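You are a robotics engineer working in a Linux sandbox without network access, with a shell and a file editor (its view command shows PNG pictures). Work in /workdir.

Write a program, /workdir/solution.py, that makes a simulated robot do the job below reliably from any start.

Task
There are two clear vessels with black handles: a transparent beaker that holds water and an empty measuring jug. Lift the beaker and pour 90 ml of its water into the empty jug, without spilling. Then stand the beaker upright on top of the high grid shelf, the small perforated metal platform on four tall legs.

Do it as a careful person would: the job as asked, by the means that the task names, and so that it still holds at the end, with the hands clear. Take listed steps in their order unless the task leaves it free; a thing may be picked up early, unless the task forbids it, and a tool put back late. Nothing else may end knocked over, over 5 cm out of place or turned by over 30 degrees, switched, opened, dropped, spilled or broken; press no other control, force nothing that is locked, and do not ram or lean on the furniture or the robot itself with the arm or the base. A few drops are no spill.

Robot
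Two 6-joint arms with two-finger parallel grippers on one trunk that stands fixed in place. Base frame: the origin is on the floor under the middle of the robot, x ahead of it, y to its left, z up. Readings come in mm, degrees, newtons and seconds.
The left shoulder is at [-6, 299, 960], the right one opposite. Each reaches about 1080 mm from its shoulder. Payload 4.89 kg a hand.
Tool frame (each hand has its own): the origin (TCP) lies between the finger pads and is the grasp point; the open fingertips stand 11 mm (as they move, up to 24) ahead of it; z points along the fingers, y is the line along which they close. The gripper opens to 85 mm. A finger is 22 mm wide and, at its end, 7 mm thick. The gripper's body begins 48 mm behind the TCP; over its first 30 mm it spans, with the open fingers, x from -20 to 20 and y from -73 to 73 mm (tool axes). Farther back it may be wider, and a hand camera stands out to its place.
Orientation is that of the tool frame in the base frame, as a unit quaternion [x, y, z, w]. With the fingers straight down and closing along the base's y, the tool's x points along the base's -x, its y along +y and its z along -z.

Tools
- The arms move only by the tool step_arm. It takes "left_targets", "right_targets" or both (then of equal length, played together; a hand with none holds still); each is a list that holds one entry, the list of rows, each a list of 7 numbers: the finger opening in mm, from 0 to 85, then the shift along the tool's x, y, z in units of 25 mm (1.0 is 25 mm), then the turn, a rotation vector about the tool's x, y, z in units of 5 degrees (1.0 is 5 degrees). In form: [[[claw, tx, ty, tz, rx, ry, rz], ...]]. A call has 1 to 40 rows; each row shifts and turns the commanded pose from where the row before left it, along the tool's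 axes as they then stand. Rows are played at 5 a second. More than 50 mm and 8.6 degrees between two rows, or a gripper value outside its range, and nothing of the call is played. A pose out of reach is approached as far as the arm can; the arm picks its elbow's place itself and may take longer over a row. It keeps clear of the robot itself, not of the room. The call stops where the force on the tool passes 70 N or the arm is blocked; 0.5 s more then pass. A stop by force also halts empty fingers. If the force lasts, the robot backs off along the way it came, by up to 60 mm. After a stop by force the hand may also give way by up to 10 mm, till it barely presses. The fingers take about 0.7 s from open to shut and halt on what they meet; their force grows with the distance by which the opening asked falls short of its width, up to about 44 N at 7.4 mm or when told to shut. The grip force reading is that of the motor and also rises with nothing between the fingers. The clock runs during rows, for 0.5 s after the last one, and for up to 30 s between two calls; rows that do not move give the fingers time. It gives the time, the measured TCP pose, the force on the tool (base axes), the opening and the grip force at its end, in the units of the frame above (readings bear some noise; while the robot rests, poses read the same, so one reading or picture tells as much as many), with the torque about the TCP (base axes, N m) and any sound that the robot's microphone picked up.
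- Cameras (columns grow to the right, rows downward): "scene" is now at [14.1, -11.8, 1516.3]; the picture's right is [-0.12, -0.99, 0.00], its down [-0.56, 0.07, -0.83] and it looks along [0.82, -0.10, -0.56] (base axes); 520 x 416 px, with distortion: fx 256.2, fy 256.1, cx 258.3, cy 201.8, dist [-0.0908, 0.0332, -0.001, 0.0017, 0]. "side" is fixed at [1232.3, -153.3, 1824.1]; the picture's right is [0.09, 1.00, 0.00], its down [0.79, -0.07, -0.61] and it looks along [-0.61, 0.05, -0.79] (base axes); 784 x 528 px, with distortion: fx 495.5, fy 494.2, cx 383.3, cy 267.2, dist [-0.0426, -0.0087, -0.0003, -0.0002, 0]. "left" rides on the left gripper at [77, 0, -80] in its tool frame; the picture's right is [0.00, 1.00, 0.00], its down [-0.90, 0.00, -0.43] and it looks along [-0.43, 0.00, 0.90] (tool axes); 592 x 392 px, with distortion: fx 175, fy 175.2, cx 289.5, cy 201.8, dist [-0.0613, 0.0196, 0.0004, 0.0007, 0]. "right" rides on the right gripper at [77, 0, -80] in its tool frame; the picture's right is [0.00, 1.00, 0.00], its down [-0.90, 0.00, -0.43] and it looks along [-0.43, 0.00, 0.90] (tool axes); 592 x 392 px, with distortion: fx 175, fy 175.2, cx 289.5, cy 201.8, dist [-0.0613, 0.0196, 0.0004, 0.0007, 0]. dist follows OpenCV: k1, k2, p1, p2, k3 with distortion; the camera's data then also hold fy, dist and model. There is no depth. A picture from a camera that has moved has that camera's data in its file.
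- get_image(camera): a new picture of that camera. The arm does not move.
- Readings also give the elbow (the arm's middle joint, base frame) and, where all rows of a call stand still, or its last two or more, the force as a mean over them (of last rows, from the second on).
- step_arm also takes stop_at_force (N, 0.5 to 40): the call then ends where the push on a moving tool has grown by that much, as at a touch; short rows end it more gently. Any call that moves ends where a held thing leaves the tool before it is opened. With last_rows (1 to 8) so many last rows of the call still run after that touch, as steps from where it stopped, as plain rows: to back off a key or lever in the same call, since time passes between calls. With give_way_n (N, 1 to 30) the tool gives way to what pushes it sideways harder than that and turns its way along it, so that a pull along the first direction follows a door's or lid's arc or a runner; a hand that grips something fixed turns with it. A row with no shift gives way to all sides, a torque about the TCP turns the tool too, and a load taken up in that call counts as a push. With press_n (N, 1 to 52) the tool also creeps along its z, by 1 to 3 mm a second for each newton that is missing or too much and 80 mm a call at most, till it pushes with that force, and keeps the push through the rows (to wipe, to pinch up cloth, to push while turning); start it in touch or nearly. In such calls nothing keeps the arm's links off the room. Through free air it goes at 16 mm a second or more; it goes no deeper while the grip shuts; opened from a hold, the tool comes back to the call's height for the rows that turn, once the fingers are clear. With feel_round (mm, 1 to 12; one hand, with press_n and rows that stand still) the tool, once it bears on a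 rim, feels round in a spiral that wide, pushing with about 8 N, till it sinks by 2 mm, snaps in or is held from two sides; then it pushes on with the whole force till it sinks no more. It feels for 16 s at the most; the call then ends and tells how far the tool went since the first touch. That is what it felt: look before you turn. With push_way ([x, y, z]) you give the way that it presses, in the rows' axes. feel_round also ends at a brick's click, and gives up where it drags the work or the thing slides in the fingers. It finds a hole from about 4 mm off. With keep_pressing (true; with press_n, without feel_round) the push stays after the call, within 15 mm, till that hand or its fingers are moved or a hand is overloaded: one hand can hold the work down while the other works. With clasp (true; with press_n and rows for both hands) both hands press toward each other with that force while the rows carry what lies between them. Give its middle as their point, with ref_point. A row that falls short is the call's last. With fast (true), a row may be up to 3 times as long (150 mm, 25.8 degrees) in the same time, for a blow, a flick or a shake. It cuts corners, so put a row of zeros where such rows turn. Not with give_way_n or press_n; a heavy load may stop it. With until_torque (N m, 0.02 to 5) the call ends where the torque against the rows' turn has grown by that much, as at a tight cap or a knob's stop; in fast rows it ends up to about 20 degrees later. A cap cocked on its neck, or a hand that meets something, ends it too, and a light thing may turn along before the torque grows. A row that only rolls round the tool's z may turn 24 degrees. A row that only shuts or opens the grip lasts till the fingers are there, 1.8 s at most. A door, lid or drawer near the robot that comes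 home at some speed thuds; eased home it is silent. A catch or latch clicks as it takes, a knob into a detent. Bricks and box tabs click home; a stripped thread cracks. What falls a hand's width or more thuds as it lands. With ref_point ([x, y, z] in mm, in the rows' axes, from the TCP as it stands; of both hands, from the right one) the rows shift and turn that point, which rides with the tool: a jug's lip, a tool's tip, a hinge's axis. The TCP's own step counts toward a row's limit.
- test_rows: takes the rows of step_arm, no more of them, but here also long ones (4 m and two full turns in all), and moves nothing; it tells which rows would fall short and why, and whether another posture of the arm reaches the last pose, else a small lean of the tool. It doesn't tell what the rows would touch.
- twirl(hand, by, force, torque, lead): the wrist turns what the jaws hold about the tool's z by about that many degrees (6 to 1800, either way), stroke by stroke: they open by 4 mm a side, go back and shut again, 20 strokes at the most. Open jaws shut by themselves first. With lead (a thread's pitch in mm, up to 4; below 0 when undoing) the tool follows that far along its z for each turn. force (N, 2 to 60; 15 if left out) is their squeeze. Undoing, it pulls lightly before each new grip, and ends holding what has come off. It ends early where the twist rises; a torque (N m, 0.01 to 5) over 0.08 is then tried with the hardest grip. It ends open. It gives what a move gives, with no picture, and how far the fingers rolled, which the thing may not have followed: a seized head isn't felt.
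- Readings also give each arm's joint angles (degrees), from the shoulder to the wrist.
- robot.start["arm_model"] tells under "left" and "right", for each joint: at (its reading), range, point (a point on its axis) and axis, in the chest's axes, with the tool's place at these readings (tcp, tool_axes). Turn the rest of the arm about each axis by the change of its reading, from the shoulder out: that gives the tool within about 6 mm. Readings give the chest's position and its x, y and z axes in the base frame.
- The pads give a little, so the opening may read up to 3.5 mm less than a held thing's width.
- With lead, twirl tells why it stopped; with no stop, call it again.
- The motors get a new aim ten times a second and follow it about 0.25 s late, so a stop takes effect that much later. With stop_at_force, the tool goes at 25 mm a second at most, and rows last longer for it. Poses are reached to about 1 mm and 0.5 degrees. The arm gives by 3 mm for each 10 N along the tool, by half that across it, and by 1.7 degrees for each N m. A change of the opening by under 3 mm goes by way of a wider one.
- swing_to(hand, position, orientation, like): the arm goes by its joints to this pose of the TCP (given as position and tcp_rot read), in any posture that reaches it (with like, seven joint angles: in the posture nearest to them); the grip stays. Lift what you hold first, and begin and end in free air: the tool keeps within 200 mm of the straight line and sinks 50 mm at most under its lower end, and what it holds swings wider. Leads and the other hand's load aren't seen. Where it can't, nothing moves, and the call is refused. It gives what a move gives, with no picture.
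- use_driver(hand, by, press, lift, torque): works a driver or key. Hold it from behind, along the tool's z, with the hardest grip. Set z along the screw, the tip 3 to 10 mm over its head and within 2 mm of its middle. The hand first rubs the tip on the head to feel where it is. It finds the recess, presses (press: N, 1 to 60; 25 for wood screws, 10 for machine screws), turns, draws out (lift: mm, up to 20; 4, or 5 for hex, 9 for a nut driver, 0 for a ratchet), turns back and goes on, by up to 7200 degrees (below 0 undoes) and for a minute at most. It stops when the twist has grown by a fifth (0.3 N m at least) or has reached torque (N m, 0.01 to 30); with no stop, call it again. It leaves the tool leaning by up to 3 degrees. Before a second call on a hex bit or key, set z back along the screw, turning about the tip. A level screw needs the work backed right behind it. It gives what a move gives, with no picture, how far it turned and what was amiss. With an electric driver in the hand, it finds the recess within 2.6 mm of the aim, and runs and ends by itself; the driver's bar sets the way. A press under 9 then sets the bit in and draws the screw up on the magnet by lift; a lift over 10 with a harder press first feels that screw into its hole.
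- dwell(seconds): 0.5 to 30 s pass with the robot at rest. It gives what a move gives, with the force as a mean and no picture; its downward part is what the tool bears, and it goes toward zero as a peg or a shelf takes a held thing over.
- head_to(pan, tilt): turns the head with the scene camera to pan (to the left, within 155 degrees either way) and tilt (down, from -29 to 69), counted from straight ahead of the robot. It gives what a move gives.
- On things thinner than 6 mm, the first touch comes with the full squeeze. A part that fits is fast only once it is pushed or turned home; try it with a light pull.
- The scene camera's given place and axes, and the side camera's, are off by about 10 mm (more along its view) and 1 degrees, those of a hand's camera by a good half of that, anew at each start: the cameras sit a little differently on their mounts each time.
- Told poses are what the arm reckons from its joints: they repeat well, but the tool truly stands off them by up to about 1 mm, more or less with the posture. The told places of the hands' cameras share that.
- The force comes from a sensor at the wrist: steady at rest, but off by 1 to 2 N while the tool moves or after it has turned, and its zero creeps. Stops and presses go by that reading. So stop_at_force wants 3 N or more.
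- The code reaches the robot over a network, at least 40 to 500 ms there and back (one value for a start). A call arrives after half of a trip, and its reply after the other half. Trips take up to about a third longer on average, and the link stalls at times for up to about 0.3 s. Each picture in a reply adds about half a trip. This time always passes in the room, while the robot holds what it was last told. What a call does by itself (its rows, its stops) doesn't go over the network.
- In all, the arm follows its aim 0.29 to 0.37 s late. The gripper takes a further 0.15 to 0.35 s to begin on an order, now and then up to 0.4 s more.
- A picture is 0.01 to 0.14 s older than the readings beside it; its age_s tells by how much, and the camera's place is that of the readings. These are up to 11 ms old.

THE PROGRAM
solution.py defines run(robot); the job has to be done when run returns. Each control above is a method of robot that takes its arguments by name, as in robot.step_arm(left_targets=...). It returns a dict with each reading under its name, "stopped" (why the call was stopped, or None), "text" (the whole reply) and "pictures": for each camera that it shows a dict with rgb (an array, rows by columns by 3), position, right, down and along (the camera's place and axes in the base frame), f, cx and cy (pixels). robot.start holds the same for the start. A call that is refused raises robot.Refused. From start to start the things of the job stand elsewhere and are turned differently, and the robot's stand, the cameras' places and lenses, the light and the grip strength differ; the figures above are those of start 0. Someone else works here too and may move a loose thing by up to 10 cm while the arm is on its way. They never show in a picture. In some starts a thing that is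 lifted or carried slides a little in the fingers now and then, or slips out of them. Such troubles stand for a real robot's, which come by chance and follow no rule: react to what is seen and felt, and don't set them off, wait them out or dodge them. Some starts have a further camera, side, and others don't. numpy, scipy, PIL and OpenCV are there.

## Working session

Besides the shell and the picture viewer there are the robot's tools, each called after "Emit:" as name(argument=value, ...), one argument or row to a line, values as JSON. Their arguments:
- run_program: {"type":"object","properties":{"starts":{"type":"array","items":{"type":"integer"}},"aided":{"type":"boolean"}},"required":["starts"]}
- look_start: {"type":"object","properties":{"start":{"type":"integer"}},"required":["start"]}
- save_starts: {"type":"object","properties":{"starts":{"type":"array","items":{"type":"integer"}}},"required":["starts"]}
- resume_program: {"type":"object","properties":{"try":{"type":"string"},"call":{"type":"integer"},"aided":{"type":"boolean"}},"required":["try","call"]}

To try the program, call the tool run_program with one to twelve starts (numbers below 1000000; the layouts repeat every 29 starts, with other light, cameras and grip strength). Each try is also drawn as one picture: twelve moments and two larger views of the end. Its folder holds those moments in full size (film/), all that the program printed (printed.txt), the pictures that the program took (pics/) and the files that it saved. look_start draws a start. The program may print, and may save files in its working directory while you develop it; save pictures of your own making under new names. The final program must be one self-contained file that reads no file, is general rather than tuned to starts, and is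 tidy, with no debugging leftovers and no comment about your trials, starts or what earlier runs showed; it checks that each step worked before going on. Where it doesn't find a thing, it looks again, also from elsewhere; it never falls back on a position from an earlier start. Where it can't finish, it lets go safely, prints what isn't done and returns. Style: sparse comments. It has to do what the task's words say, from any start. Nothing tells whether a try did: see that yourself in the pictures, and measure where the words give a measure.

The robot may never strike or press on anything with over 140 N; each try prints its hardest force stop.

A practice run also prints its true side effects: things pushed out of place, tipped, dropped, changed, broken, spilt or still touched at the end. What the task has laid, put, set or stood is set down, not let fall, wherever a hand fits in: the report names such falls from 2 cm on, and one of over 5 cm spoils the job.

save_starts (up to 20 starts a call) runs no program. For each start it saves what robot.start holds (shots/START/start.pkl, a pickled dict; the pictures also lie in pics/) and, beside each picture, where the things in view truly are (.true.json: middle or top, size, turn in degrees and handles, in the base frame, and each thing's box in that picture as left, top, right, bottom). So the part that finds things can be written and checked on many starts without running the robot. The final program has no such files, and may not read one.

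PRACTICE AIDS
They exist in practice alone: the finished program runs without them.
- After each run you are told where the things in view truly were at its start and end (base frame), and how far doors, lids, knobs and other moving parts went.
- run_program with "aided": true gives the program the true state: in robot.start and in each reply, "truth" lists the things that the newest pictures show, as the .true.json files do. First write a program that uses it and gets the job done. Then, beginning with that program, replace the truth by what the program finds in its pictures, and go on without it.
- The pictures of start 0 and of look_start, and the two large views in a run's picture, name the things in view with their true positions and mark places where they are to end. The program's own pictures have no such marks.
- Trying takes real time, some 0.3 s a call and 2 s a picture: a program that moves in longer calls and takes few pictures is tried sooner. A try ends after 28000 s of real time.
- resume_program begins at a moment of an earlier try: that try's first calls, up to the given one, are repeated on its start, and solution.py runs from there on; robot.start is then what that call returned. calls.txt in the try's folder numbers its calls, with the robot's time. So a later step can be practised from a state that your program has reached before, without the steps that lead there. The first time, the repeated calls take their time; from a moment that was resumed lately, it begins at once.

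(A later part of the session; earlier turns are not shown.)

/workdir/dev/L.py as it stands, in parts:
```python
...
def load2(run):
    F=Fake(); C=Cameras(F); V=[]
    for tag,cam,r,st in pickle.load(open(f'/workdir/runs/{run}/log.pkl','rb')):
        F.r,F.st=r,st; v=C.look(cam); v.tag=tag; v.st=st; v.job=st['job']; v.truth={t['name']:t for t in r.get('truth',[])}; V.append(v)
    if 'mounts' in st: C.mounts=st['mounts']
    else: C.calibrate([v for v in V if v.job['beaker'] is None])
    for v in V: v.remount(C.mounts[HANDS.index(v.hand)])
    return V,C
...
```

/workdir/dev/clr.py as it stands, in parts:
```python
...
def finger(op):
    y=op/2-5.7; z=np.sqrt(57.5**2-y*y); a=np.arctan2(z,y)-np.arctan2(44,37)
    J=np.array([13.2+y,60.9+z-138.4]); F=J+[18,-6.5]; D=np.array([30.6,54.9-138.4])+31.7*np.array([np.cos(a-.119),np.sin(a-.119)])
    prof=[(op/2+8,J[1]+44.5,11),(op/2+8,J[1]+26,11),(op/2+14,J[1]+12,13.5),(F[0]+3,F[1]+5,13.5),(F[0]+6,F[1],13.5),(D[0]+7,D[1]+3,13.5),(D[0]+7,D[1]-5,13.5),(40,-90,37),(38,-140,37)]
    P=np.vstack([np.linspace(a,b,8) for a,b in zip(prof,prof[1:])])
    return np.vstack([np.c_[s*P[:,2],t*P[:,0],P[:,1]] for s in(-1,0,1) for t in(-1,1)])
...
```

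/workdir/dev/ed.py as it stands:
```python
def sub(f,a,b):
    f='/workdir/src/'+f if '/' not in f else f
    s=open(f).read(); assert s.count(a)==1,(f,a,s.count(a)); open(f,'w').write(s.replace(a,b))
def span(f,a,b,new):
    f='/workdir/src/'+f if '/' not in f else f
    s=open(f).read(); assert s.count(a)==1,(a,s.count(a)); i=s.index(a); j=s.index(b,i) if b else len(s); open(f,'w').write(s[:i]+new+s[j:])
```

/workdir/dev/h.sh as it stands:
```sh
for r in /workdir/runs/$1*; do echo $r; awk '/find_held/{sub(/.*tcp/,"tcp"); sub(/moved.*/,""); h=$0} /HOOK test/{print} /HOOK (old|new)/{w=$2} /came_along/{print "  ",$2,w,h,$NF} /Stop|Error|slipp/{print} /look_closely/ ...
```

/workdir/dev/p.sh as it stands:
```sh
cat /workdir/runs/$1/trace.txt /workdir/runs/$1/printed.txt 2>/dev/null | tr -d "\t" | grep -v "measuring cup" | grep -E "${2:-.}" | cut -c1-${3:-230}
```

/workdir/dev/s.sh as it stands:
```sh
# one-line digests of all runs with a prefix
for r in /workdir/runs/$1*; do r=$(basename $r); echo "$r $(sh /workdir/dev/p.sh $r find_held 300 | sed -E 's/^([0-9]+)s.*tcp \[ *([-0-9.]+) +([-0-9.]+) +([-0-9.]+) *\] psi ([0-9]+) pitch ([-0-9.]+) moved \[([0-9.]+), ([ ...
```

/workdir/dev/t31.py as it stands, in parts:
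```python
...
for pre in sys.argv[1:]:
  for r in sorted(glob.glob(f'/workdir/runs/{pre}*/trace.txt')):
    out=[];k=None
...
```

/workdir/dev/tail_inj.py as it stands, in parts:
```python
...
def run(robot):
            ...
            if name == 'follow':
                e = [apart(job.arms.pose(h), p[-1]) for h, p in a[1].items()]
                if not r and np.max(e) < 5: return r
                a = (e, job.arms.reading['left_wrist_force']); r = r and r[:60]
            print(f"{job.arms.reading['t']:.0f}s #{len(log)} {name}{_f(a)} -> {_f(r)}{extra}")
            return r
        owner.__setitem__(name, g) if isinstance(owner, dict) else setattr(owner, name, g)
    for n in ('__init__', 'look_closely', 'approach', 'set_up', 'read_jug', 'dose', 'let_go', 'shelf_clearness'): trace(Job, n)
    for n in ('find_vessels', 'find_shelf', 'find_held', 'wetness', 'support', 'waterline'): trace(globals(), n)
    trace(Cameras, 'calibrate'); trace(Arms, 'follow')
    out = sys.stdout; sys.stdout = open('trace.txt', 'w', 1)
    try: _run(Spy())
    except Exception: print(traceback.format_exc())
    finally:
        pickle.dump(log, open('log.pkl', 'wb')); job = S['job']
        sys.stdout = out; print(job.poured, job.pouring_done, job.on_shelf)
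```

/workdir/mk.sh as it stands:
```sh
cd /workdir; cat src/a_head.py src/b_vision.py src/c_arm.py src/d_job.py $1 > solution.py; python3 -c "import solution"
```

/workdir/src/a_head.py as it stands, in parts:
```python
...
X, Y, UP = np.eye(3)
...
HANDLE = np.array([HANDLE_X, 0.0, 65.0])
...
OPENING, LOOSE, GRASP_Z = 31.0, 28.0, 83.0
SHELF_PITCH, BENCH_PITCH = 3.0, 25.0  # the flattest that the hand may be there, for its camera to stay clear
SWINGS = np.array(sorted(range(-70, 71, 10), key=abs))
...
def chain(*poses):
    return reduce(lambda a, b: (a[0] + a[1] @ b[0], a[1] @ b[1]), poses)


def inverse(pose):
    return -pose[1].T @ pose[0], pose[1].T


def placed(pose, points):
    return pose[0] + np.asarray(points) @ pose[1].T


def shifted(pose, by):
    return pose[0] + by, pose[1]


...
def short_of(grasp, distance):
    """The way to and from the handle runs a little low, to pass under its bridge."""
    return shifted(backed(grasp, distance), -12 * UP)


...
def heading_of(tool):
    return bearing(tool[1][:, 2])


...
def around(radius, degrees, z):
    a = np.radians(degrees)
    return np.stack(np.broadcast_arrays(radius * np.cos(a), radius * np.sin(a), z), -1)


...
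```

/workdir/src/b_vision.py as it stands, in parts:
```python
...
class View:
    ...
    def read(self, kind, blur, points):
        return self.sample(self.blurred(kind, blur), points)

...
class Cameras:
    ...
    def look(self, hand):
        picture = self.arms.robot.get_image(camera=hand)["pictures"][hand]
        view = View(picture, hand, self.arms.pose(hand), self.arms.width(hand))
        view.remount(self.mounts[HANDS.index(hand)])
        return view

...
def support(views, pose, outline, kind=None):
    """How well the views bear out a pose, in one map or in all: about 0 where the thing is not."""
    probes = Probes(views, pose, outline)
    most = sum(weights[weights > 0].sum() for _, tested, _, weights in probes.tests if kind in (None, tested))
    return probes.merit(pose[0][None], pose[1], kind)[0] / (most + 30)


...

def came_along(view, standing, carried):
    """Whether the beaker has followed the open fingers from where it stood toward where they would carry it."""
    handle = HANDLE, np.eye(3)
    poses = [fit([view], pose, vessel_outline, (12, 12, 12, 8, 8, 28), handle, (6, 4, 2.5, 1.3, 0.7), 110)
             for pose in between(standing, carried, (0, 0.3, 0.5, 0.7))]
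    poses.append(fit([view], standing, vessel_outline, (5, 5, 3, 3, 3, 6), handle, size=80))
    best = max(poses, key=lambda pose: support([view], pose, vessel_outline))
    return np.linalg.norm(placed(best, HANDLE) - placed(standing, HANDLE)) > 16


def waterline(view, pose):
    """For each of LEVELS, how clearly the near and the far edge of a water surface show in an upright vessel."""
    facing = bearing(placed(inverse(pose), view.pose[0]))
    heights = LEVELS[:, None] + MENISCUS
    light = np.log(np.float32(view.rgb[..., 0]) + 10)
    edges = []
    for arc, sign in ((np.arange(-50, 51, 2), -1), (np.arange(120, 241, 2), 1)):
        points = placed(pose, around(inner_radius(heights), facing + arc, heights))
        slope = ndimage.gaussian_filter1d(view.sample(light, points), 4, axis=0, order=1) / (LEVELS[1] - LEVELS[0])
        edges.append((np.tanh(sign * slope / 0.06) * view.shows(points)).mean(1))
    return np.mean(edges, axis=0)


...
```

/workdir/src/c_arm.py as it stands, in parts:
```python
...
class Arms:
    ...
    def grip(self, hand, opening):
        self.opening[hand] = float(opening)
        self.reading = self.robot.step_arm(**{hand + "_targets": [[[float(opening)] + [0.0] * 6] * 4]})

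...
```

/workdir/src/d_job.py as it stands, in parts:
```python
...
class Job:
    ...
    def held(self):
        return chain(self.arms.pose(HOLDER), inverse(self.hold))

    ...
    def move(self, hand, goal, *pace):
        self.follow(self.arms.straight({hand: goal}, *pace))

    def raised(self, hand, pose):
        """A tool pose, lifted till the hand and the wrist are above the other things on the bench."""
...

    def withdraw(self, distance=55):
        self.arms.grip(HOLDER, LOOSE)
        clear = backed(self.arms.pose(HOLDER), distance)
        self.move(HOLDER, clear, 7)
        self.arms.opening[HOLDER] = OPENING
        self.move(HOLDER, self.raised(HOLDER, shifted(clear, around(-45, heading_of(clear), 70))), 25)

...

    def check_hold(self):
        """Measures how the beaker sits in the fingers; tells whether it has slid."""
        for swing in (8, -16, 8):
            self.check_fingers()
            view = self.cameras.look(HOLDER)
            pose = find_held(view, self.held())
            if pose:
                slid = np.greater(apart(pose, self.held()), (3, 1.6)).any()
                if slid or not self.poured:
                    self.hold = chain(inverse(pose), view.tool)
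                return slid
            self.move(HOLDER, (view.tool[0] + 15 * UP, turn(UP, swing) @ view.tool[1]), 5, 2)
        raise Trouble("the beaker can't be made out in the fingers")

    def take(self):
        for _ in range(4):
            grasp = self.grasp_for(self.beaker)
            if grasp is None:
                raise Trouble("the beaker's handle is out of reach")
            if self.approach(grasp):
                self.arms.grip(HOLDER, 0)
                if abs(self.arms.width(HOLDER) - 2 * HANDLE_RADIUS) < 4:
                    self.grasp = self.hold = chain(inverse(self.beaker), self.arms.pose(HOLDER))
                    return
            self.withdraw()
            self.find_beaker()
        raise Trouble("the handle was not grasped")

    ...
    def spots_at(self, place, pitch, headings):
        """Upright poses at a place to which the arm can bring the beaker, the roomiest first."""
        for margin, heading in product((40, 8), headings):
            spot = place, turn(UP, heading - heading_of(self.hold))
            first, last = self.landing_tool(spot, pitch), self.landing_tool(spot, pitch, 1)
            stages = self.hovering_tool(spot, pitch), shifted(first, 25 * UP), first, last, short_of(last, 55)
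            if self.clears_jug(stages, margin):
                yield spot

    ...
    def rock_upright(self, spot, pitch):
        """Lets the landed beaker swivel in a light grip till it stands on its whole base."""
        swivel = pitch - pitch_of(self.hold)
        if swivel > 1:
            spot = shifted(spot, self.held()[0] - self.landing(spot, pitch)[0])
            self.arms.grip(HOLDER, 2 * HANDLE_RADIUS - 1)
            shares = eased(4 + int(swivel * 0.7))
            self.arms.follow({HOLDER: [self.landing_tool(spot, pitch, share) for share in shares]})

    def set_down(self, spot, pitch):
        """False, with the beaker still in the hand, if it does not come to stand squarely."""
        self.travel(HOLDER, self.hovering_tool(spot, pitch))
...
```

```bash
cd /workdir && sh mk.sh dev/tail.py; sh dev/h.sh 037 | grep -v HOOK | paste -s -d ' ' | sed -E 's/ +/ /g; s/ #/\n#/g'
```

```text
/workdir/runs/037_start209
#36 new tcp [-1. -0.5 82.5] psi 63 pitch 36.2 False [<[ 630.1 -349.2 1042.7] yaw -121.6 lean 0.0>
#47 new tcp [-13.3 -0.6 92.1] psi 66 pitch 16.3 False [<[ 628.6 -351.8 1042.3] yaw -120.1 lean 0.0>
#58 old tcp [-13.8 -0.5 92.4] psi 65 pitch 16.7 False [<[ 629.3 -349.9 1042.4] yaw -117.1 lean 0.0>
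#69 new tcp [-11.9 -0.7 92.4] psi 66 pitch 18.3 False [<[ 627.5 -351.4 1042.6] yaw -120.4 lean 0.0>
#80 old tcp [-11.3 -0.8 91.9] psi 66 pitch 18.6 True
#84 new tcp [-14.5 -0.8 91.9] psi 77 pitch 18.3 False [<[ 629.9 -350.7 1042.9] yaw -121.5 lean 0.0>
#95 new tcp [-8.5 -0.4 91.6] psi 67 pitch 22.5 False [<[ 629.7 -352.1 1042.7] yaw -120.2 lean 0.0>
#106 old tcp [-8.6 -0.6 91.4] psi 66 pitch 22.1 False [<[ 628.4 -351.9 1042.5] yaw -120.1 lean 0.0> /workdir/runs/037_start214
#36 new tcp [-0.2 0.1 82.2] psi 63 pitch 36.4 False [<[ 628.1 -401.2 1039.6] yaw -123.4 lean 0.0>
#47 new tcp [-13.4 -0.2 94.5] psi 65 pitch 17.8 False [<[ 627.1 -403.7 1039.8] yaw -122.1 lean 0.0>
#58 old tcp [-14.6 -0. 94.3] psi 66 pitch 17.4 True
#62 new tcp [-16.5 -0.2 95.1] psi 78 pitch 17.5 False [<[ 627.7 -403.6 1039.8] yaw -123.1 lean 0.0>
#73 new tcp [-12.6 0.1 94.4] psi 65 pitch 19.4 False [<[ 626.8 -403.4 1039.9] yaw -122.6 lean 0.0>
#84 old tcp [-12. -0.2 94.2] psi 65 pitch 19.1 True
#88 new tcp [-16.1 -0.4 94.5] psi 76 pitch 18.9 False [<[ 628.7 -402.9 1039.8] yaw -123.0 lean 0.0>
#99 new tcp [-8.3 -0.3 93.8] psi 66 pitch 23.7 False [<[ 626.6 -404. 1039.9] yaw -122.7 lean 0.0>
#110 old tcp [-8.1 0.2 93.3] psi 66 pitch 22.9 False [<[ 626.5 -403.8 1039.9] yaw -121.5 lean 0.0>
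```

```bash
cd /workdir && python3 - <<'E'
import sys; sys.path.insert(0,'dev')
from ed import *
f='src/d_job.py'
span(f,'    def withdraw(self, distance=55):','    def check_hold','''    def withdraw(self, clear):
        self.move(HOLDER, clear, 7)
        self.arms.opening[HOLDER] = OPENING
        self.move(HOLDER, self.raised(HOLDER, shifted(clear, around(-45, heading_of(clear), 70))), 25)

    def back_off(self):
        self.arms.grip(HOLDER, LOOSE)
        self.withdraw(short_of(self.arms.pose(HOLDER), 55))

    def way_out(self, tool):
        """The open fingers sink clear of the handle's bridge before they back out."""
        sunk = shifted(tool, min(0, GRASP_Z - self.hold[0][2]) * UP)
        return [short_of(sunk, distance) for distance in (0, 40, 55)]

    def let_go(self):
        """False, with the beaker gripped again, if it catches on a finger."""
        tool, standing = self.arms.pose(HOLDER), self.held()
        sunk, out, clear = self.way_out(tool)
        self.arms.grip(HOLDER, LOOSE)
        for pose in (sunk, out):
            self.move(HOLDER, pose, 6)
        if came_along(self.cameras.look(HOLDER), standing, self.held()):
            for pose in (sunk, tool):
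                self.move(HOLDER, pose, 6)
            self.arms.grip(HOLDER, 0)
            return False
        self.hold = None
        self.withdraw(clear)
        return True

''')
s=open(f).read().replace('self.withdraw()','self.back_off()'); open(f,'w').write(s)
sub(f,'first, last, short_of(last, 55)','first, last, *self.way_out(last)')
sub(f,'''for share in shares]})

    def set_down''','''for share in shares]})
            self.hold = chain(inverse(spot), self.arms.pose(HOLDER))

    def set_down''')
sub('src/a_head.py','3.0, 25.0  #','3.0, 30.0  #')
sub('src/b_vision.py','''    return np.linalg.norm(placed(best, HANDLE) - placed(standing, HANDLE)) > 16
''','''    moved = np.linalg.norm(placed(best, HANDLE) - placed(standing, HANDLE))
    return moved > 16 and support([view], best, vessel_outline, "red") > 0.11
''')
E
sh mk.sh dev/tail.py; cd dev; cat > t34.py <<'E'
import L
from L import *
src=open('/workdir/src/b_vision.py').read(); i=src.index('def came_along'); exec(src[i:src.index('def waterline')].replace('return moved > 16 and support([view], best, vessel_outline, "red") > 0.11','return f"{moved:.0f}/{support([view], best, vessel_outline, \'red\'):.2f}"'))
for pre in sys.argv[1:]:
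  for r in sorted(glob.glob(f'/workdir/runs/{pre}*')):
    V,C=load2(r.split('/')[-1])
    for a,v in zip(V,V[1:]):
        if 'let_go' in v.tag: h=inverse(v.job['hold']); print(came_along(v,chain(a.tool,h),chain(v.tool,h)),end=' ')
print()
E
python3 t34.py 037; (sh kall.sh 0 1)
```

```text
1/0.24 4/0.22 9/0.20 5/0.23 39/0.20 2/0.27 3/0.25 5/0.25 0/0.26 4/0.22 39/0.18 3/0.27 5/0.23 39/0.23 2/0.26 5/0.25 6/0.25 
S6 3 [754. 328.] 240s puts 1 arms 31(tilt_to) conv -3(right_b) elbow 30(survey) fold 28(right_b) jug 24(tilt_to) lip -42 rate -14(look_fr) shelf 32(lower) |  90 ml.
S6 9 [723. 323.] 237s puts 1 arms 51(tilt_to) conv -1(right_b) elbow 15(look_fr) fold 25(right_b) jug 24(tilt_to) lip -42 rate -14(look_fr) shelf 32(lower) |  90 ml.
S8 2 [617. 352.] 261s puts 1 arms 42(tilt_to) conv 84(pour_do) elbow 19(look_fr) fold 36(pour_do) jug 10(right_b) lip -43 rate -14(look_fr) shelf 32(lower) |  146 ml. Not done: pouring 90 ml into the jug.
S8 5 [728.  93.] 253s puts 1 arms 27(tilt_to) conv 92(set_up) elbow 12(look_fr) fold 47(set_up) jug 14(right_b) lip -54 rate -14(approac) shelf 32(lower) |  146 ml. Not done: pouring 90 ml into the jug.
S8 8 [803. 227.] 258s puts 1 arms 38(tilt_to) conv 83(pour_do) elbow 30(survey) fold 48(set_up) jug 17(tilt_to) lip -62 rate -14(look_fr) shelf 32(lower) |  146 ml. Not done: pouring 90 ml into the jug.
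S8 11 [626. 146.] 252s puts 1 arms 41(tilt_to) conv 96(set_up) elbow 13(look_fr) fold 47(set_up) jug 19(right_b) lip -42 rate -13(approac) shelf 32(lower) |  146 ml. Not done: pouring 90 ml into the jug.
S8 14 [794. 195.] 258s puts 1 arms 38(tilt_to) conv 76(rest_wa) elbow 30(survey) fold 48(set_up) jug 19(right_b) lip -42 rate -14(look_fr) shelf 32(lower) |  146 ml. Not done: pouring 90 ml into the jug.
S8 17 [653. 239.] 258s puts 1 arms 37(tilt_to) conv 57(pour_do) elbow 12(look_fr) fold 47(set_up) jug 17(pour_do) lip -62 rate -14(approac) shelf 32(lower) |  146 ml. Not done: pouring 90 ml into the jug.
S8 20 [686. 279.] 261s puts 1 arms 44(right_b) conv 65(set_up) elbow 30(survey) fold 48(set_up) jug 19(right_b) lip -42 rate -14(look_fr) shelf 32(lower) |  146 ml. Not done: pouring 90 ml into the jug.
S8 23 [710. 116.] 252s puts 1 arms 54(right_b) conv 89(set_up) elbow 13(look_fr) fold 49(set_up) jug 24(pour_do) lip -51 rate -14(approac) shelf 32(lower) |  146 ml. Not done: pouring 90 ml into the jug.
S8 26 [692. 297.] 260s puts 1 arms 36(tilt_to) conv 50(right_b) elbow 30(survey) fold 50(set_up) jug 19(right_b) lip -42 rate -14(look_fr) shelf 32(lower) |  146 ml. Not done: pouring 90 ml into the jug.
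S9 0 [770. 208.] 217s puts 1 arms 47(right_b) conv 84(pour_do) elbow 13(look_fr) fold 53(set_up) jug 16(tilt_to) lip -47 rate -14(approac) shelf 25(lower) |  122 ml. Not done: pouring 90 ml into the jug.
S9 3 [754. 328.] 221s puts 1 arms 43(tilt_to) conv 40(pour_do) elbow 30(survey) fold 51(set_up) jug 12(tilt_to) lip -42 rate -14(look_fr) shelf 25(lower) |  122 ml. Not done: pouring 90 ml into the jug.
S9 6 [729. 285.] 218s puts 1 arms 55(right_b) conv 70(set_up) elbow 30(survey) fold 49(look_fr) jug 12(tilt_to) lip -42 rate -14(look_fr) shelf 25(lower) |  122 ml. Not done: pouring 90 ml into the jug.
S9 9 [723. 323.] 220s puts 1 arms 31(tilt_to) conv 43(pour_do) elbow 30(survey) fold 49(set_up) jug 12(tilt_to) lip -42 rate -14(look_fr) shelf 25(lower) |  122 ml. Not done: pouring 90 ml into the jug.
S9 12 [809. 220.] 217s puts 1 arms 44(right_b) conv 91(set_up) elbow 30(survey) fold 51(set_up) jug 12(tilt_to) lip -42 rate -14(look_fr) shelf 25(lower) |  122 ml. Not done: pouring 90 ml into the jug.
S9 15 [725.  81.] 212s puts 1 arms 49(right_b) conv 107(set_up) elbow 13(look_fr) fold 51(set_up) jug 12(tilt_to) lip -42 rate -14(approac) shelf 25(lower) |  122 ml. Not done: pouring 90 ml into the jug.
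S9 18 [684.  96.] 212s puts 1 arms 51(right_b) conv 106(set_up) elbow 12(look_fr) fold 52(set_up) jug 12(tilt_to) lip -42 rate -14(approac) shelf 25(lower) |  122 ml. Not done: pouring 90 ml into the jug.
S9 21 [649. 167.] 215s puts 1 arms 51(right_b) conv 120(rest_wa) elbow 30(survey) fold 51(set_up) jug 20(tilt_to) lip -62 rate -13(survey) shelf 25(lower) |  122 ml. Not done: pouring 90 ml into the jug.
S9 24 [734. 307.] 219s puts 1 arms 45(right_b) conv 97(set_up) elbow 30(survey) fold 47(right_b) jug 14(tilt_to) lip -46 rate -14(look_fr) shelf 25(lower) |  122 ml. Not done: pouring 90 ml into the jug.
S9 27 [699. 328.] 221s puts 1 arms 39(right_b) conv 64(pour_do) elbow 30(survey) fold 50(set_up) jug 12(tilt_to) lip -42 rate -14(look_fr) shelf 25(lower) |  122 ml. Not done: pouring 90 ml into the jug.
S0 {'arms': 46, 'conv': 23, 'elbow': 12, 'fold': 46, 'jug': 18, 'lip': -59, 'shelf': 36}
S1 {'arms': 30, 'conv': 56, 'elbow': 30, 'fold': 32, 'jug': 20, 'lip': -62, 'shelf': 38}
S2 {'arms': 31, 'conv': 62, 'elbow': 12, 'fold': 32, 'jug': 10, 'lip': -62, 'shelf': 27}
S3 {'arms': 31, 'conv': 40, 'elbow': 12, 'fold': 47, 'jug': 20, 'lip': -62, 'shelf': 36}
S4 {'arms': 15, 'conv': 39, 'elbow': 15, 'fold': 33, 'jug': 17, 'lip': -62, 'shelf': 38}
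S5 {'arms': 22, 'conv': 41, 'elbow': 12, 'fold': 21, 'jug': 24, 'lip': -61, 'shelf': 32}
S6 {'arms': 25, 'conv': -3, 'elbow': 12, 'fold': 25, 'jug': 24, 'lip': -59, 'shelf': 32}
S7 {'arms': 28, 'conv': 61, 'elbow': 30, 'fold': 39, 'jug': 24, 'lip': -59, 'shelf': 28}
S8 {'arms': 27, 'conv': 50, 'elbow': 12, 'fold': 36, 'jug': 10, 'lip': -62, 'shelf': 32}
S9 {'arms': 31, 'conv': 40, 'elbow': 12, 'fold': 47, 'jug': 12, 'lip': -62, 'shelf': 25}
```

```bash
cd /workdir && sed -i 's/return moved > 16 and/return moved > 20 and/' src/b_vision.py && sed -i "s/'find_held', 'wetness'/'find_held', 'came_along', 'wetness'/" dev/tail_inj.py && sed -i "s/-> False|find_held/(approach|read_jug|let_go).*-> False|came_along.*True|find_held/" dev/s.sh && sh mk.sh dev/tail_inj.py
```

```text
(no output)
```

Emit:
run_program(
  starts=[145,205],
  aided=true,
)

```text
start 145: the program ran to its end; ended at 602 s after 255 calls; force stops 0; side effects: none; picture: runs/038_start145/film.png
truly, at the start (base frame, mm): transparent beaker middle [943.0, -181.0, 946.0], turned -113.0 degrees; cloudy measuring jug middle [716.0, 191.0, 915.0], turned 79.0 degrees; high grid shelf top [631.0, -402.0, 1041.0], turned 0.0 degrees
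truly, at the end (base frame, mm): transparent beaker middle [630.0, -393.0, 1096.0], turned -124.0 degrees; cloudy measuring jug middle [716.0, 191.0, 915.0], turned 79.0 degrees; high grid shelf top [631.0, -402.0, 1041.0], turned 0.0 degrees
truly, parts that move: wax paper box lid turns from 0 (shut) to 130 (open) degrees: 18.6 at the start, 18.6 to 18.6 on the way, 18.6 at the end; upright clamp handle slides from 0 (shut) to -43 (open) mm: 0 at the start, 0 to 0 on the way, 0 at the end; upright clamp screw turns from 0 (shut) to 3700 (open) degrees: 7.3 at the start, 7.3 to 7.3 on the way, 7.3 at the end; upright clamp pad slides from -58 (shut) to 42 (open) mm: 0.1 at the start, 0.1 to 0.1 on the way, 0.1 at the end
90.47799580585608 True True

start 205: the program ran to its end; ended at 522 s after 224 calls; force stops 0; side effects: none; picture: runs/038_start205/film.png
truly, at the start (base frame, mm): transparent beaker middle [943.0, -81.0, 946.0], turned -113.0 degrees; cloudy measuring jug middle [631.0, 281.0, 915.0], turned 67.0 degrees; high grid shelf top [631.0, -302.0, 1041.0], turned 0.0 degrees
truly, at the end (base frame, mm): transparent beaker middle [636.0, -291.0, 1096.0], turned -117.0 degrees; cloudy measuring jug middle [631.0, 281.0, 915.0], turned 67.0 degrees; high grid shelf top [631.0, -302.0, 1041.0], turned 0.0 degrees
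truly, parts that move: wax paper box lid turns from 0 (shut) to 130 (open) degrees: 18.6 at the start, 18.6 to 18.6 on the way, 18.6 at the end; upright clamp handle slides from 0 (shut) to -43 (open) mm: 0 at the start, 0 to 0 on the way, 0 at the end; upright clamp screw turns from 0 (shut) to 3700 (open) degrees: 7.3 at the start, 7.3 to 7.3 on the way, 7.3 at the end; upright clamp pad slides from -58 (shut) to 42 (open) mm: 0.1 at the start, 0.1 to 0.1 on the way, 0.1 at the end
87.04438488838527 True True
```

```bash
cd /workdir && sh mk.sh dev/tail.py; sh dev/s.sh 038
```

```text
038_start145 [#1 x-2 z88 psi65 p30] [#2 x-4 z91 psi67 p25] [#3 x-5 z90 psi66 p23] [#8 x-3 z86 psi66 p23] [#21 x-6 z87 psi65 p19] [#24 x-10 z92 psi65 p17] [#36 x-11 z90 psi65 p10] [#39 x-10 z90 psi65 p8]  ml: 0.16 448.6ml,0.74 41.4ml,0.79 77.9ml,0.79 76.8ml,0.79 76.8ml,0.79 76.8ml,0.79 77.9ml,0.79 76.8ml,0.78 83.6ml,0.76 91.6ml, shelf 0.33 0 0.34 0.34  red 0.23
75s #22 approach[, <[-85.5   0.   83. ] yaw -117.0 lean 127.0>] -> False
INJ slipped
038_start205 [#1 x-1 z83 psi63 p37] [#2 x-2 z86 psi67 p25] [#4 x-2 z86 psi66 p23] [#7 x-1 z83 psi63 p34] [#10 x-1 z84 psi63 p31] [#28 x-1 z84 psi62 p28] [#29 x-2 z87 psi63 p23]  ml: 0.24 487.8ml,0.60 44.6ml,0.64 72.3ml,0.63 72.3ml,0.63 72.3ml,0.67 87.0ml, shelf 0.38 0 0.38 0.38  red 0.18
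76s #22 approach[, <[-85.5   0.   83. ] yaw -117.0 lean 127.0>] -> False
INJ slipped
```

Emit:
run_program(
  starts=[131,310,311,312,313,314],
)

```text
start 131: the program ran to its end; ended at 318 s after 129 calls; force stops 0; side effects: none; picture: runs/039_start131/film.png
truly, at the start (base frame, mm): transparent beaker middle [943.0, -181.0, 946.0], turned -113.0 degrees; cloudy measuring jug middle [679.0, 159.0, 915.0], turned -3.0 degrees; high grid shelf top [631.0, -402.0, 1041.0], turned 0.0 degrees
truly, at the end (base frame, mm): transparent beaker middle [636.0, -392.0, 1096.0], turned -123.0 degrees; cloudy measuring jug middle [679.0, 159.0, 915.0], turned -3.0 degrees; high grid shelf top [631.0, -402.0, 1041.0], turned 0.0 degrees
truly, parts that move: wax paper box lid turns from 0 (shut) to 130 (open) degrees: 18.6 at the start, 18.6 to 18.6 on the way, 18.6 at the end; upright clamp handle slides from 0 (shut) to -43 (open) mm: 0 at the start, 0 to 0 on the way, 0 at the end; upright clamp screw turns from 0 (shut) to 3700 (open) degrees: 7.3 at the start, 7.3 to 7.3 on the way, 7.3 at the end; upright clamp pad slides from -58 (shut) to 42 (open) mm: 0.1 at the start, 0.1 to 0.1 on the way, 0.1 at the end
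88.18753826030547 True True

start 310: the program ran to its end; ended at 294 s after 123 calls; force stops 0; side effects: none; picture: runs/039_start310/film.png
truly, at the start (base frame, mm): transparent beaker middle [943.0, -131.0, 946.0], turned -113.0 degrees; cloudy measuring jug middle [736.0, 265.0, 915.0], turned -6.0 degrees; high grid shelf top [631.0, -352.0, 1041.0], turned 0.0 degrees
truly, at the end (base frame, mm): transparent beaker middle [635.0, -341.0, 1096.0], turned -121.0 degrees; cloudy measuring jug middle [736.0, 265.0, 915.0], turned -6.0 degrees; high grid shelf top [631.0, -352.0, 1041.0], turned 0.0 degrees
truly, parts that move: wax paper box lid turns from 0 (shut) to 130 (open) degrees: 18.6 at the start, 18.6 to 18.6 on the way, 18.6 at the end; upright clamp handle slides from 0 (shut) to -43 (open) mm: 0 at the start, 0 to 0 on the way, 0 at the end; upright clamp screw turns from 0 (shut) to 3700 (open) degrees: 7.3 at the start, 7.3 to 7.3 on the way, 7.3 at the end; upright clamp pad slides from -58 (shut) to 42 (open) mm: 0.1 at the start, 0.1 to 0.1 on the way, 0.1 at the end
87.04438488838527 True True

start 311: the program ran to its end; ended at 251 s after 123 calls; force stops 0; side effects: none; picture: runs/039_start311/film.png
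truly, at the start (base frame, mm): transparent beaker middle [943.0, -131.0, 946.0], turned -113.0 degrees; cloudy measuring jug middle [716.0, 234.0, 915.0], turned -75.0 degrees; high grid shelf top [631.0, -352.0, 1041.0], turned 0.0 degrees
truly, at the end (base frame, mm): transparent beaker middle [638.0, -343.0, 1096.0], turned -121.0 degrees; cloudy measuring jug middle [716.0, 234.0, 915.0], turned -75.0 degrees; high grid shelf top [631.0, -352.0, 1041.0], turned 0.0 degrees
truly, parts that move: wax paper box lid turns from 0 (shut) to 130 (open) degrees: 18.6 at the start, 18.6 to 18.6 on the way, 18.6 at the end; upright clamp handle slides from 0 (shut) to -43 (open) mm: 0 at the start, 0 to 0 on the way, 0 at the end; upright clamp screw turns from 0 (shut) to 3700 (open) degrees: 7.3 at the start, 7.3 to 7.3 on the way, 7.3 at the end; upright clamp pad slides from -58 (shut) to 42 (open) mm: 0.1 at the start, 0.1 to 0.1 on the way, 0.1 at the end
91.62530165242214 True True

start 312: the program ran to its end; ended at 274 s after 123 calls; force stops 0; side effects: none; picture: runs/039_start312/film.png
truly, at the start (base frame, mm): transparent beaker middle [943.0, -131.0, 946.0], turned -113.0 degrees; cloudy measuring jug middle [765.0, 243.0, 915.0], turned -45.0 degrees; high grid shelf top [631.0, -352.0, 1041.0], turned 0.0 degrees
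truly, at the end (base frame, mm): transparent beaker middle [637.0, -339.0, 1096.0], turned -120.0 degrees; cloudy measuring jug middle [765.0, 243.0, 915.0], turned -45.0 degrees; high grid shelf top [631.0, -352.0, 1041.0], turned 0.0 degrees
truly, parts that move: wax paper box lid turns from 0 (shut) to 130 (open) degrees: 18.6 at the start, 18.6 to 18.6 on the way, 18.6 at the end; upright clamp handle slides from 0 (shut) to -43 (open) mm: 0 at the start, 0 to 0 on the way, 0 at the end; upright clamp screw turns from 0 (shut) to 3700 (open) degrees: 7.3 at the start, 7.3 to 7.3 on the way, 7.3 at the end; upright clamp pad slides from -58 (shut) to 42 (open) mm: 0.1 at the start, 0.1 to 0.1 on the way, 0.1 at the end
88.18753826030547 True True

start 313: the program ran to its end; ended at 250 s after 123 calls; force stops 0; side effects: none; picture: runs/039_start313/film.png
truly, at the start (base frame, mm): transparent beaker middle [943.0, -181.0, 946.0], turned -113.0 degrees; cloudy measuring jug middle [756.0, 191.0, 915.0], turned -50.0 degrees; high grid shelf top [631.0, -402.0, 1041.0], turned 0.0 degrees
truly, at the end (base frame, mm): transparent beaker middle [634.0, -390.0, 1096.0], turned -122.0 degrees; cloudy measuring jug middle [756.0, 191.0, 915.0], turned -50.0 degrees; high grid shelf top [631.0, -402.0, 1041.0], turned 0.0 degrees
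truly, parts that move: wax paper box lid turns from 0 (shut) to 130 (open) degrees: 18.6 at the start, 18.6 to 18.6 on the way, 18.6 at the end; upright clamp handle slides from 0 (shut) to -43 (open) mm: 0 at the start, 0 to 0 on the way, 0 at the end; upright clamp screw turns from 0 (shut) to 3700 (open) degrees: 7.3 at the start, 7.3 to 7.3 on the way, 7.3 at the end; upright clamp pad slides from -58 (shut) to 42 (open) mm: 0.1 at the start, 0.1 to 0.1 on the way, 0.1 at the end
89.33207495397298 True True

start 314: the program ran to its end; ended at 269 s after 131 calls; force stops 0; side effects: none; picture: runs/039_start314/film.png
truly, at the start (base frame, mm): transparent beaker middle [943.0, -81.0, 946.0], turned -113.0 degrees; cloudy measuring jug middle [791.0, 281.0, 915.0], turned -100.0 degrees; high grid shelf top [631.0, -302.0, 1041.0], turned 0.0 degrees
truly, at the end (base frame, mm): transparent beaker middle [637.0, -290.0, 1096.0], turned -119.0 degrees; cloudy measuring jug middle [791.0, 281.0, 915.0], turned -100.0 degrees; high grid shelf top [631.0, -302.0, 1041.0], turned 0.0 degrees
truly, parts that move: wax paper box lid turns from 0 (shut) to 130 (open) degrees: 18.6 at the start, 18.6 to 18.6 on the way, 18.6 at the end; upright clamp handle slides from 0 (shut) to -43 (open) mm: 0 at the start, 0 to 0 on the way, 0 at the end; upright clamp screw turns from 0 (shut) to 3700 (open) degrees: 7.3 at the start, 7.3 to 7.3 on the way, 7.3 at the end; upright clamp pad slides from -58 (shut) to 42 (open) mm: 0.1 at the start, 0.1 to 0.1 on the way, 0.1 at the end
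92.77399333013979 True True
```

```bash
cd /workdir && sh dev/s.sh 039
```

```text
039_start131 [#1 x-1 z84 psi63 p37] [#7 x-2 z86 psi64 p35] [#16 x-3 z86 psi63 p33]  ml: 0.17 476.7ml,0.18 476.7ml,0.61 43.5ml,0.62 74.6ml,0.61 88.2ml, shelf 0.34 0.35  red 0.22
039_start310 [#1 x-2 z82 psi64 p37]  ml: 0.11 358.7ml,0.77 46.8ml,0.80 72.3ml,0.78 87.0ml, shelf 0.37 0.37  red 0.24
039_start311 [#1 x-0 z82 psi63 p37]  ml: 0.19 367.5ml,0.73 47.9ml,0.77 70.1ml,0.68 91.6ml, shelf 0.36 0.35  red 0.23
039_start312 [#1 x-1 z84 psi63 p37]  ml: 0.27 468.9ml,0.63 45.7ml,0.71 71.2ml,0.65 88.2ml, shelf 0.36 0.36  red 0.21
039_start313 [#1 x-12 z93 psi66 p22]  ml: 0.38 462.6ml,0.57 43.5ml,0.71 77.9ml,0.65 90.5ml, shelf 0.32 0.33  red 0.25
039_start314 [#1 x-1 z83 psi63 p37]  ml: 0.21 440.9ml,0.80 43.5ml,0.86 75.7ml,0.85 85.9ml,0.85 92.8ml, shelf 0.38 0.38  red 0.22
```

Emit:
run_program(
  starts=[7001,7102,7203,7304,7405,7506],
)

```text
start 7001: the program ran to its end; ended at 277 s after 123 calls; force stops 0; side effects: none; picture: runs/040_start7001/film.png
truly, at the start (base frame, mm): transparent beaker middle [943.0, -131.0, 946.0], turned -113.0 degrees; cloudy measuring jug middle [762.0, 239.0, 915.0], turned 172.0 degrees; high grid shelf top [631.0, -352.0, 1041.0], turned 0.0 degrees
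truly, at the end (base frame, mm): transparent beaker middle [637.0, -340.0, 1096.0], turned -120.0 degrees; cloudy measuring jug middle [762.0, 239.0, 915.0], turned 172.0 degrees; high grid shelf top [631.0, -352.0, 1041.0], turned 0.0 degrees
truly, parts that move: wax paper box lid turns from 0 (shut) to 130 (open) degrees: 18.6 at the start, 18.6 to 18.6 on the way, 18.6 at the end; upright clamp handle slides from 0 (shut) to -43 (open) mm: 0 at the start, 0 to 0 on the way, 0 at the end; upright clamp screw turns from 0 (shut) to 3700 (open) degrees: 7.3 at the start, 7.3 to 7.3 on the way, 7.3 at the end; upright clamp pad slides from -58 (shut) to 42 (open) mm: 0.1 at the start, 0.1 to 0.1 on the way, 0.1 at the end
89.33207495397298 True True

start 7102: the program ran to its end; ended at 281 s after 123 calls; force stops 0; side effects: none; picture: runs/040_start7102/film.png
truly, at the start (base frame, mm): transparent beaker middle [943.0, -131.0, 946.0], turned -113.0 degrees; cloudy measuring jug middle [697.0, 222.0, 915.0], turned 178.0 degrees; high grid shelf top [631.0, -352.0, 1041.0], turned 0.0 degrees
truly, at the end (base frame, mm): transparent beaker middle [638.0, -342.0, 1096.0], turned -121.0 degrees; cloudy measuring jug middle [697.0, 222.0, 915.0], turned 178.0 degrees; high grid shelf top [631.0, -352.0, 1041.0], turned 0.0 degrees
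truly, parts that move: wax paper box lid turns from 0 (shut) to 130 (open) degrees: 18.6 at the start, 18.6 to 18.6 on the way, 18.6 at the end; upright clamp handle slides from 0 (shut) to -43 (open) mm: 0 at the start, 0 to 0 on the way, 0 at the end; upright clamp screw turns from 0 (shut) to 3700 (open) degrees: 7.3 at the start, 7.3 to 7.3 on the way, 7.3 at the end; upright clamp pad slides from -58 (shut) to 42 (open) mm: 0.1 at the start, 0.1 to 0.1 on the way, 0.1 at the end
91.62530165242214 True True

start 7203: the program ran to its end; ended at 261 s after 122 calls; force stops 0; side effects: none; picture: runs/040_start7203/film.png
truly, at the start (base frame, mm): transparent beaker middle [943.0, -181.0, 946.0], turned -113.0 degrees; cloudy measuring jug middle [670.0, 145.0, 915.0], turned 5.0 degrees; high grid shelf top [631.0, -402.0, 1041.0], turned 0.0 degrees
truly, at the end (base frame, mm): transparent beaker middle [636.0, -388.0, 1096.0], turned -125.0 degrees; cloudy measuring jug middle [670.0, 145.0, 915.0], turned 5.0 degrees; high grid shelf top [631.0, -402.0, 1041.0], turned 0.0 degrees
truly, parts that move: wax paper box lid turns from 0 (shut) to 130 (open) degrees: 18.6 at the start, 18.6 to 18.6 on the way, 18.6 at the end; upright clamp handle slides from 0 (shut) to -43 (open) mm: 0 at the start, 0 to 0 on the way, 0 at the end; upright clamp screw turns from 0 (shut) to 3700 (open) degrees: 7.3 at the start, 7.3 to 7.3 on the way, 7.3 at the end; upright clamp pad slides from -58 (shut) to 42 (open) mm: 0.1 at the start, 0.1 to 0.1 on the way, 0.1 at the end
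91.62530165242214 True True

start 7304: the program ran to its end; ended at 303 s after 123 calls; force stops 0; side effects: none; picture: runs/040_start7304/film.png
truly, at the start (base frame, mm): transparent beaker middle [943.0, -131.0, 946.0], turned -113.0 degrees; cloudy measuring jug middle [770.0, 225.0, 915.0], turned -169.0 degrees; high grid shelf top [631.0, -352.0, 1041.0], turned 0.0 degrees
truly, at the end (base frame, mm): transparent beaker middle [632.0, -340.0, 1096.0], turned -123.0 degrees; cloudy measuring jug middle [770.0, 225.0, 915.0], turned -169.0 degrees; high grid shelf top [631.0, -352.0, 1041.0], turned 0.0 degrees
truly, parts that move: wax paper box lid turns from 0 (shut) to 130 (open) degrees: 18.6 at the start, 18.6 to 18.6 on the way, 18.6 at the end; upright clamp handle slides from 0 (shut) to -43 (open) mm: 0 at the start, 0 to 0 on the way, 0 at the end; upright clamp screw turns from 0 (shut) to 3700 (open) degrees: 7.3 at the start, 7.3 to 7.3 on the way, 7.3 at the end; upright clamp pad slides from -58 (shut) to 42 (open) mm: 0.1 at the start, 0.1 to 0.1 on the way, 0.1 at the end
91.62530165242214 True True

start 7405: the program ran to its end; ended at 296 s after 136 calls; force stops 0; side effects: none; picture: runs/040_start7405/film.png
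truly, at the start (base frame, mm): transparent beaker middle [943.0, -131.0, 946.0], turned -113.0 degrees; cloudy measuring jug middle [612.0, 241.0, 915.0], turned 0.0 degrees; high grid shelf top [631.0, -352.0, 1041.0], turned 0.0 degrees
truly, at the end (base frame, mm): transparent beaker middle [636.0, -340.0, 1096.0], turned -122.0 degrees; cloudy measuring jug middle [612.0, 241.0, 915.0], turned 0.0 degrees; high grid shelf top [631.0, -352.0, 1041.0], turned 0.0 degrees
truly, parts that move: wax paper box lid turns from 0 (shut) to 130 (open) degrees: 18.6 at the start, 18.6 to 18.6 on the way, 18.6 at the end; upright clamp handle slides from 0 (shut) to -43 (open) mm: 0 at the start, 0 to 0 on the way, 0 at the end; upright clamp screw turns from 0 (shut) to 3700 (open) degrees: 7.3 at the start, 7.3 to 7.3 on the way, 7.3 at the end; upright clamp pad slides from -58 (shut) to 42 (open) mm: 0.1 at the start, 0.1 to 0.1 on the way, 0.1 at the end
88.18753826030547 True True

start 7506: the program ran to its end; ended at 302 s after 126 calls; force stops 0; side effects: none; picture: runs/040_start7506/film.png
truly, at the start (base frame, mm): transparent beaker middle [943.0, -81.0, 946.0], turned -113.0 degrees; cloudy measuring jug middle [791.0, 281.0, 915.0], turned -100.0 degrees; high grid shelf top [631.0, -302.0, 1041.0], turned 0.0 degrees
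truly, at the end (base frame, mm): transparent beaker middle [637.0, -291.0, 1096.0], turned -117.0 degrees; cloudy measuring jug middle [791.0, 281.0, 915.0], turned -100.0 degrees; high grid shelf top [631.0, -302.0, 1041.0], turned 0.0 degrees
truly, parts that move: wax paper box lid turns from 0 (shut) to 130 (open) degrees: 18.6 at the start, 18.6 to 18.6 on the way, 18.6 at the end; upright clamp handle slides from 0 (shut) to -43 (open) mm: 0 at the start, 0 to 0 on the way, 0 at the end; upright clamp screw turns from 0 (shut) to 3700 (open) degrees: 7.3 at the start, 7.3 to 7.3 on the way, 7.3 at the end; upright clamp pad slides from -58 (shut) to 42 (open) mm: 0.1 at the start, 0.1 to 0.1 on the way, 0.1 at the end
91.62530165242214 True True
```

Emit:
run_program(
  starts=[81007,82108,83209,84310,85411,86512],
)

```text
start 81007: the program ran to its end; ended at 399 s after 150 calls; force stops 0; side effects: none; picture: runs/041_start81007/film.png
truly, at the start (base frame, mm): transparent beaker middle [943.0, -131.0, 946.0], turned -113.0 degrees; cloudy measuring jug middle [612.0, 241.0, 915.0], turned 0.0 degrees; high grid shelf top [631.0, -352.0, 1041.0], turned 0.0 degrees
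truly, at the end (base frame, mm): transparent beaker middle [634.0, -344.0, 1096.0], turned -121.0 degrees; cloudy measuring jug middle [697.0, 202.0, 915.0], turned 5.0 degrees; high grid shelf top [631.0, -352.0, 1041.0], turned 0.0 degrees
truly, parts that move: wax paper box lid turns from 0 (shut) to 130 (open) degrees: 18.6 at the start, 18.6 to 18.6 on the way, 18.6 at the end; upright clamp handle slides from 0 (shut) to -43 (open) mm: 0 at the start, 0 to 0 on the way, 0 at the end; upright clamp screw turns from 0 (shut) to 3700 (open) degrees: 7.3 at the start, 7.3 to 7.3 on the way, 7.3 at the end; upright clamp pad slides from -58 (shut) to 42 (open) mm: 0.1 at the start, 0.1 to 0.1 on the way, 0.1 at the end
88.18753826030547 True True

start 82108: the program ran to its end; ended at 273 s after 123 calls; force stops 0; side effects: none; picture: runs/041_start82108/film.png
truly, at the start (base frame, mm): transparent beaker middle [943.0, -131.0, 946.0], turned -113.0 degrees; cloudy measuring jug middle [750.0, 243.0, 915.0], turned -115.0 degrees; high grid shelf top [631.0, -352.0, 1041.0], turned 0.0 degrees
truly, at the end (base frame, mm): transparent beaker middle [638.0, -341.0, 1096.0], turned -120.0 degrees; cloudy measuring jug middle [750.0, 243.0, 915.0], turned -115.0 degrees; high grid shelf top [631.0, -352.0, 1041.0], turned 0.0 degrees
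truly, parts that move: wax paper box lid turns from 0 (shut) to 130 (open) degrees: 18.6 at the start, 18.6 to 18.6 on the way, 18.6 at the end; upright clamp handle slides from 0 (shut) to -43 (open) mm: 0 at the start, 0 to 0 on the way, 0 at the end; upright clamp screw turns from 0 (shut) to 3700 (open) degrees: 7.3 at the start, 7.3 to 7.3 on the way, 7.3 at the end; upright clamp pad slides from -58 (shut) to 42 (open) mm: 0.1 at the start, 0.1 to 0.1 on the way, 0.1 at the end
89.33207495397298 True True

start 83209: the program ran to its end; ended at 267 s after 123 calls; force stops 0; side effects: none; picture: runs/041_start83209/film.png
truly, at the start (base frame, mm): transparent beaker middle [943.0, -131.0, 946.0], turned -113.0 degrees; cloudy measuring jug middle [734.0, 244.0, 915.0], turned -76.0 degrees; high grid shelf top [631.0, -352.0, 1041.0], turned 0.0 degrees
truly, at the end (base frame, mm): transparent beaker middle [637.0, -339.0, 1096.0], turned -120.0 degrees; cloudy measuring jug middle [734.0, 244.0, 915.0], turned -76.0 degrees; high grid shelf top [631.0, -352.0, 1041.0], turned 0.0 degrees
truly, parts that move: wax paper box lid turns from 0 (shut) to 130 (open) degrees: 18.6 at the start, 18.6 to 18.6 on the way, 18.6 at the end; upright clamp handle slides from 0 (shut) to -43 (open) mm: 0 at the start, 0 to 0 on the way, 0 at the end; upright clamp screw turns from 0 (shut) to 3700 (open) degrees: 7.3 at the start, 7.3 to 7.3 on the way, 7.3 at the end; upright clamp pad slides from -58 (shut) to 42 (open) mm: 0.1 at the start, 0.1 to 0.1 on the way, 0.1 at the end
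88.18753826030547 True True

start 84310: the program ran to its end; ended at 277 s after 128 calls; force stops 0; side effects: none; picture: runs/041_start84310/film.png
truly, at the start (base frame, mm): transparent beaker middle [943.0, -81.0, 946.0], turned -113.0 degrees; cloudy measuring jug middle [691.0, 327.0, 915.0], turned 2.0 degrees; high grid shelf top [631.0, -302.0, 1041.0], turned 0.0 degrees
truly, at the end (base frame, mm): transparent beaker middle [634.0, -291.0, 1096.0], turned -117.0 degrees; cloudy measuring jug middle [691.0, 327.0, 915.0], turned 2.0 degrees; high grid shelf top [631.0, -302.0, 1041.0], turned 0.0 degrees
truly, parts that move: wax paper box lid turns from 0 (shut) to 130 (open) degrees: 18.6 at the start, 18.6 to 18.6 on the way, 18.6 at the end; upright clamp handle slides from 0 (shut) to -43 (open) mm: 0 at the start, 0 to 0 on the way, 0 at the end; upright clamp screw turns from 0 (shut) to 3700 (open) degrees: 7.3 at the start, 7.3 to 7.3 on the way, 7.3 at the end; upright clamp pad slides from -58 (shut) to 42 (open) mm: 0.1 at the start, 0.1 to 0.1 on the way, 0.1 at the end
88.18753826030547 True True

start 85411: the program ran to its end; ended at 274 s after 123 calls; force stops 0; side effects: none; picture: runs/041_start85411/film.png
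truly, at the start (base frame, mm): transparent beaker middle [943.0, -131.0, 946.0], turned -113.0 degrees; cloudy measuring jug middle [778.0, 231.0, 915.0], turned -125.0 degrees; high grid shelf top [631.0, -352.0, 1041.0], turned 0.0 degrees
truly, at the end (base frame, mm): transparent beaker middle [635.0, -342.0, 1096.0], turned -121.0 degrees; cloudy measuring jug middle [778.0, 231.0, 915.0], turned -125.0 degrees; high grid shelf top [631.0, -352.0, 1041.0], turned 0.0 degrees
truly, parts that move: wax paper box lid turns from 0 (shut) to 130 (open) degrees: 18.6 at the start, 18.6 to 18.6 on the way, 18.6 at the end; upright clamp handle slides from 0 (shut) to -43 (open) mm: 0 at the start, 0 to 0 on the way, 0 at the end; upright clamp screw turns from 0 (shut) to 3700 (open) degrees: 7.3 at the start, 7.3 to 7.3 on the way, 7.3 at the end; upright clamp pad slides from -58 (shut) to 42 (open) mm: 0.1 at the start, 0.1 to 0.1 on the way, 0.1 at the end
88.18753826030547 True True

start 86512: the program ran to its end; ended at 320 s after 123 calls; force stops 0; side effects: none; picture: runs/041_start86512/film.png
truly, at the start (base frame, mm): transparent beaker middle [943.0, -181.0, 946.0], turned -113.0 degrees; cloudy measuring jug middle [703.0, 187.0, 915.0], turned -124.0 degrees; high grid shelf top [631.0, -402.0, 1041.0], turned 0.0 degrees
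truly, at the end (base frame, mm): transparent beaker middle [633.0, -390.0, 1096.0], turned -122.0 degrees; cloudy measuring jug middle [703.0, 187.0, 915.0], turned -124.0 degrees; high grid shelf top [631.0, -402.0, 1041.0], turned 0.0 degrees
truly, parts that move: wax paper box lid turns from 0 (shut) to 130 (open) degrees: 18.6 at the start, 18.6 to 18.6 on the way, 18.6 at the end; upright clamp handle slides from 0 (shut) to -43 (open) mm: 0 at the start, 0 to 0 on the way, 0 at the end; upright clamp screw turns from 0 (shut) to 3700 (open) degrees: 7.3 at the start, 7.3 to 7.3 on the way, 7.3 at the end; upright clamp pad slides from -58 (shut) to 42 (open) mm: 0.1 at the start, 0.1 to 0.1 on the way, 0.1 at the end
90.47799580585608 True True
```

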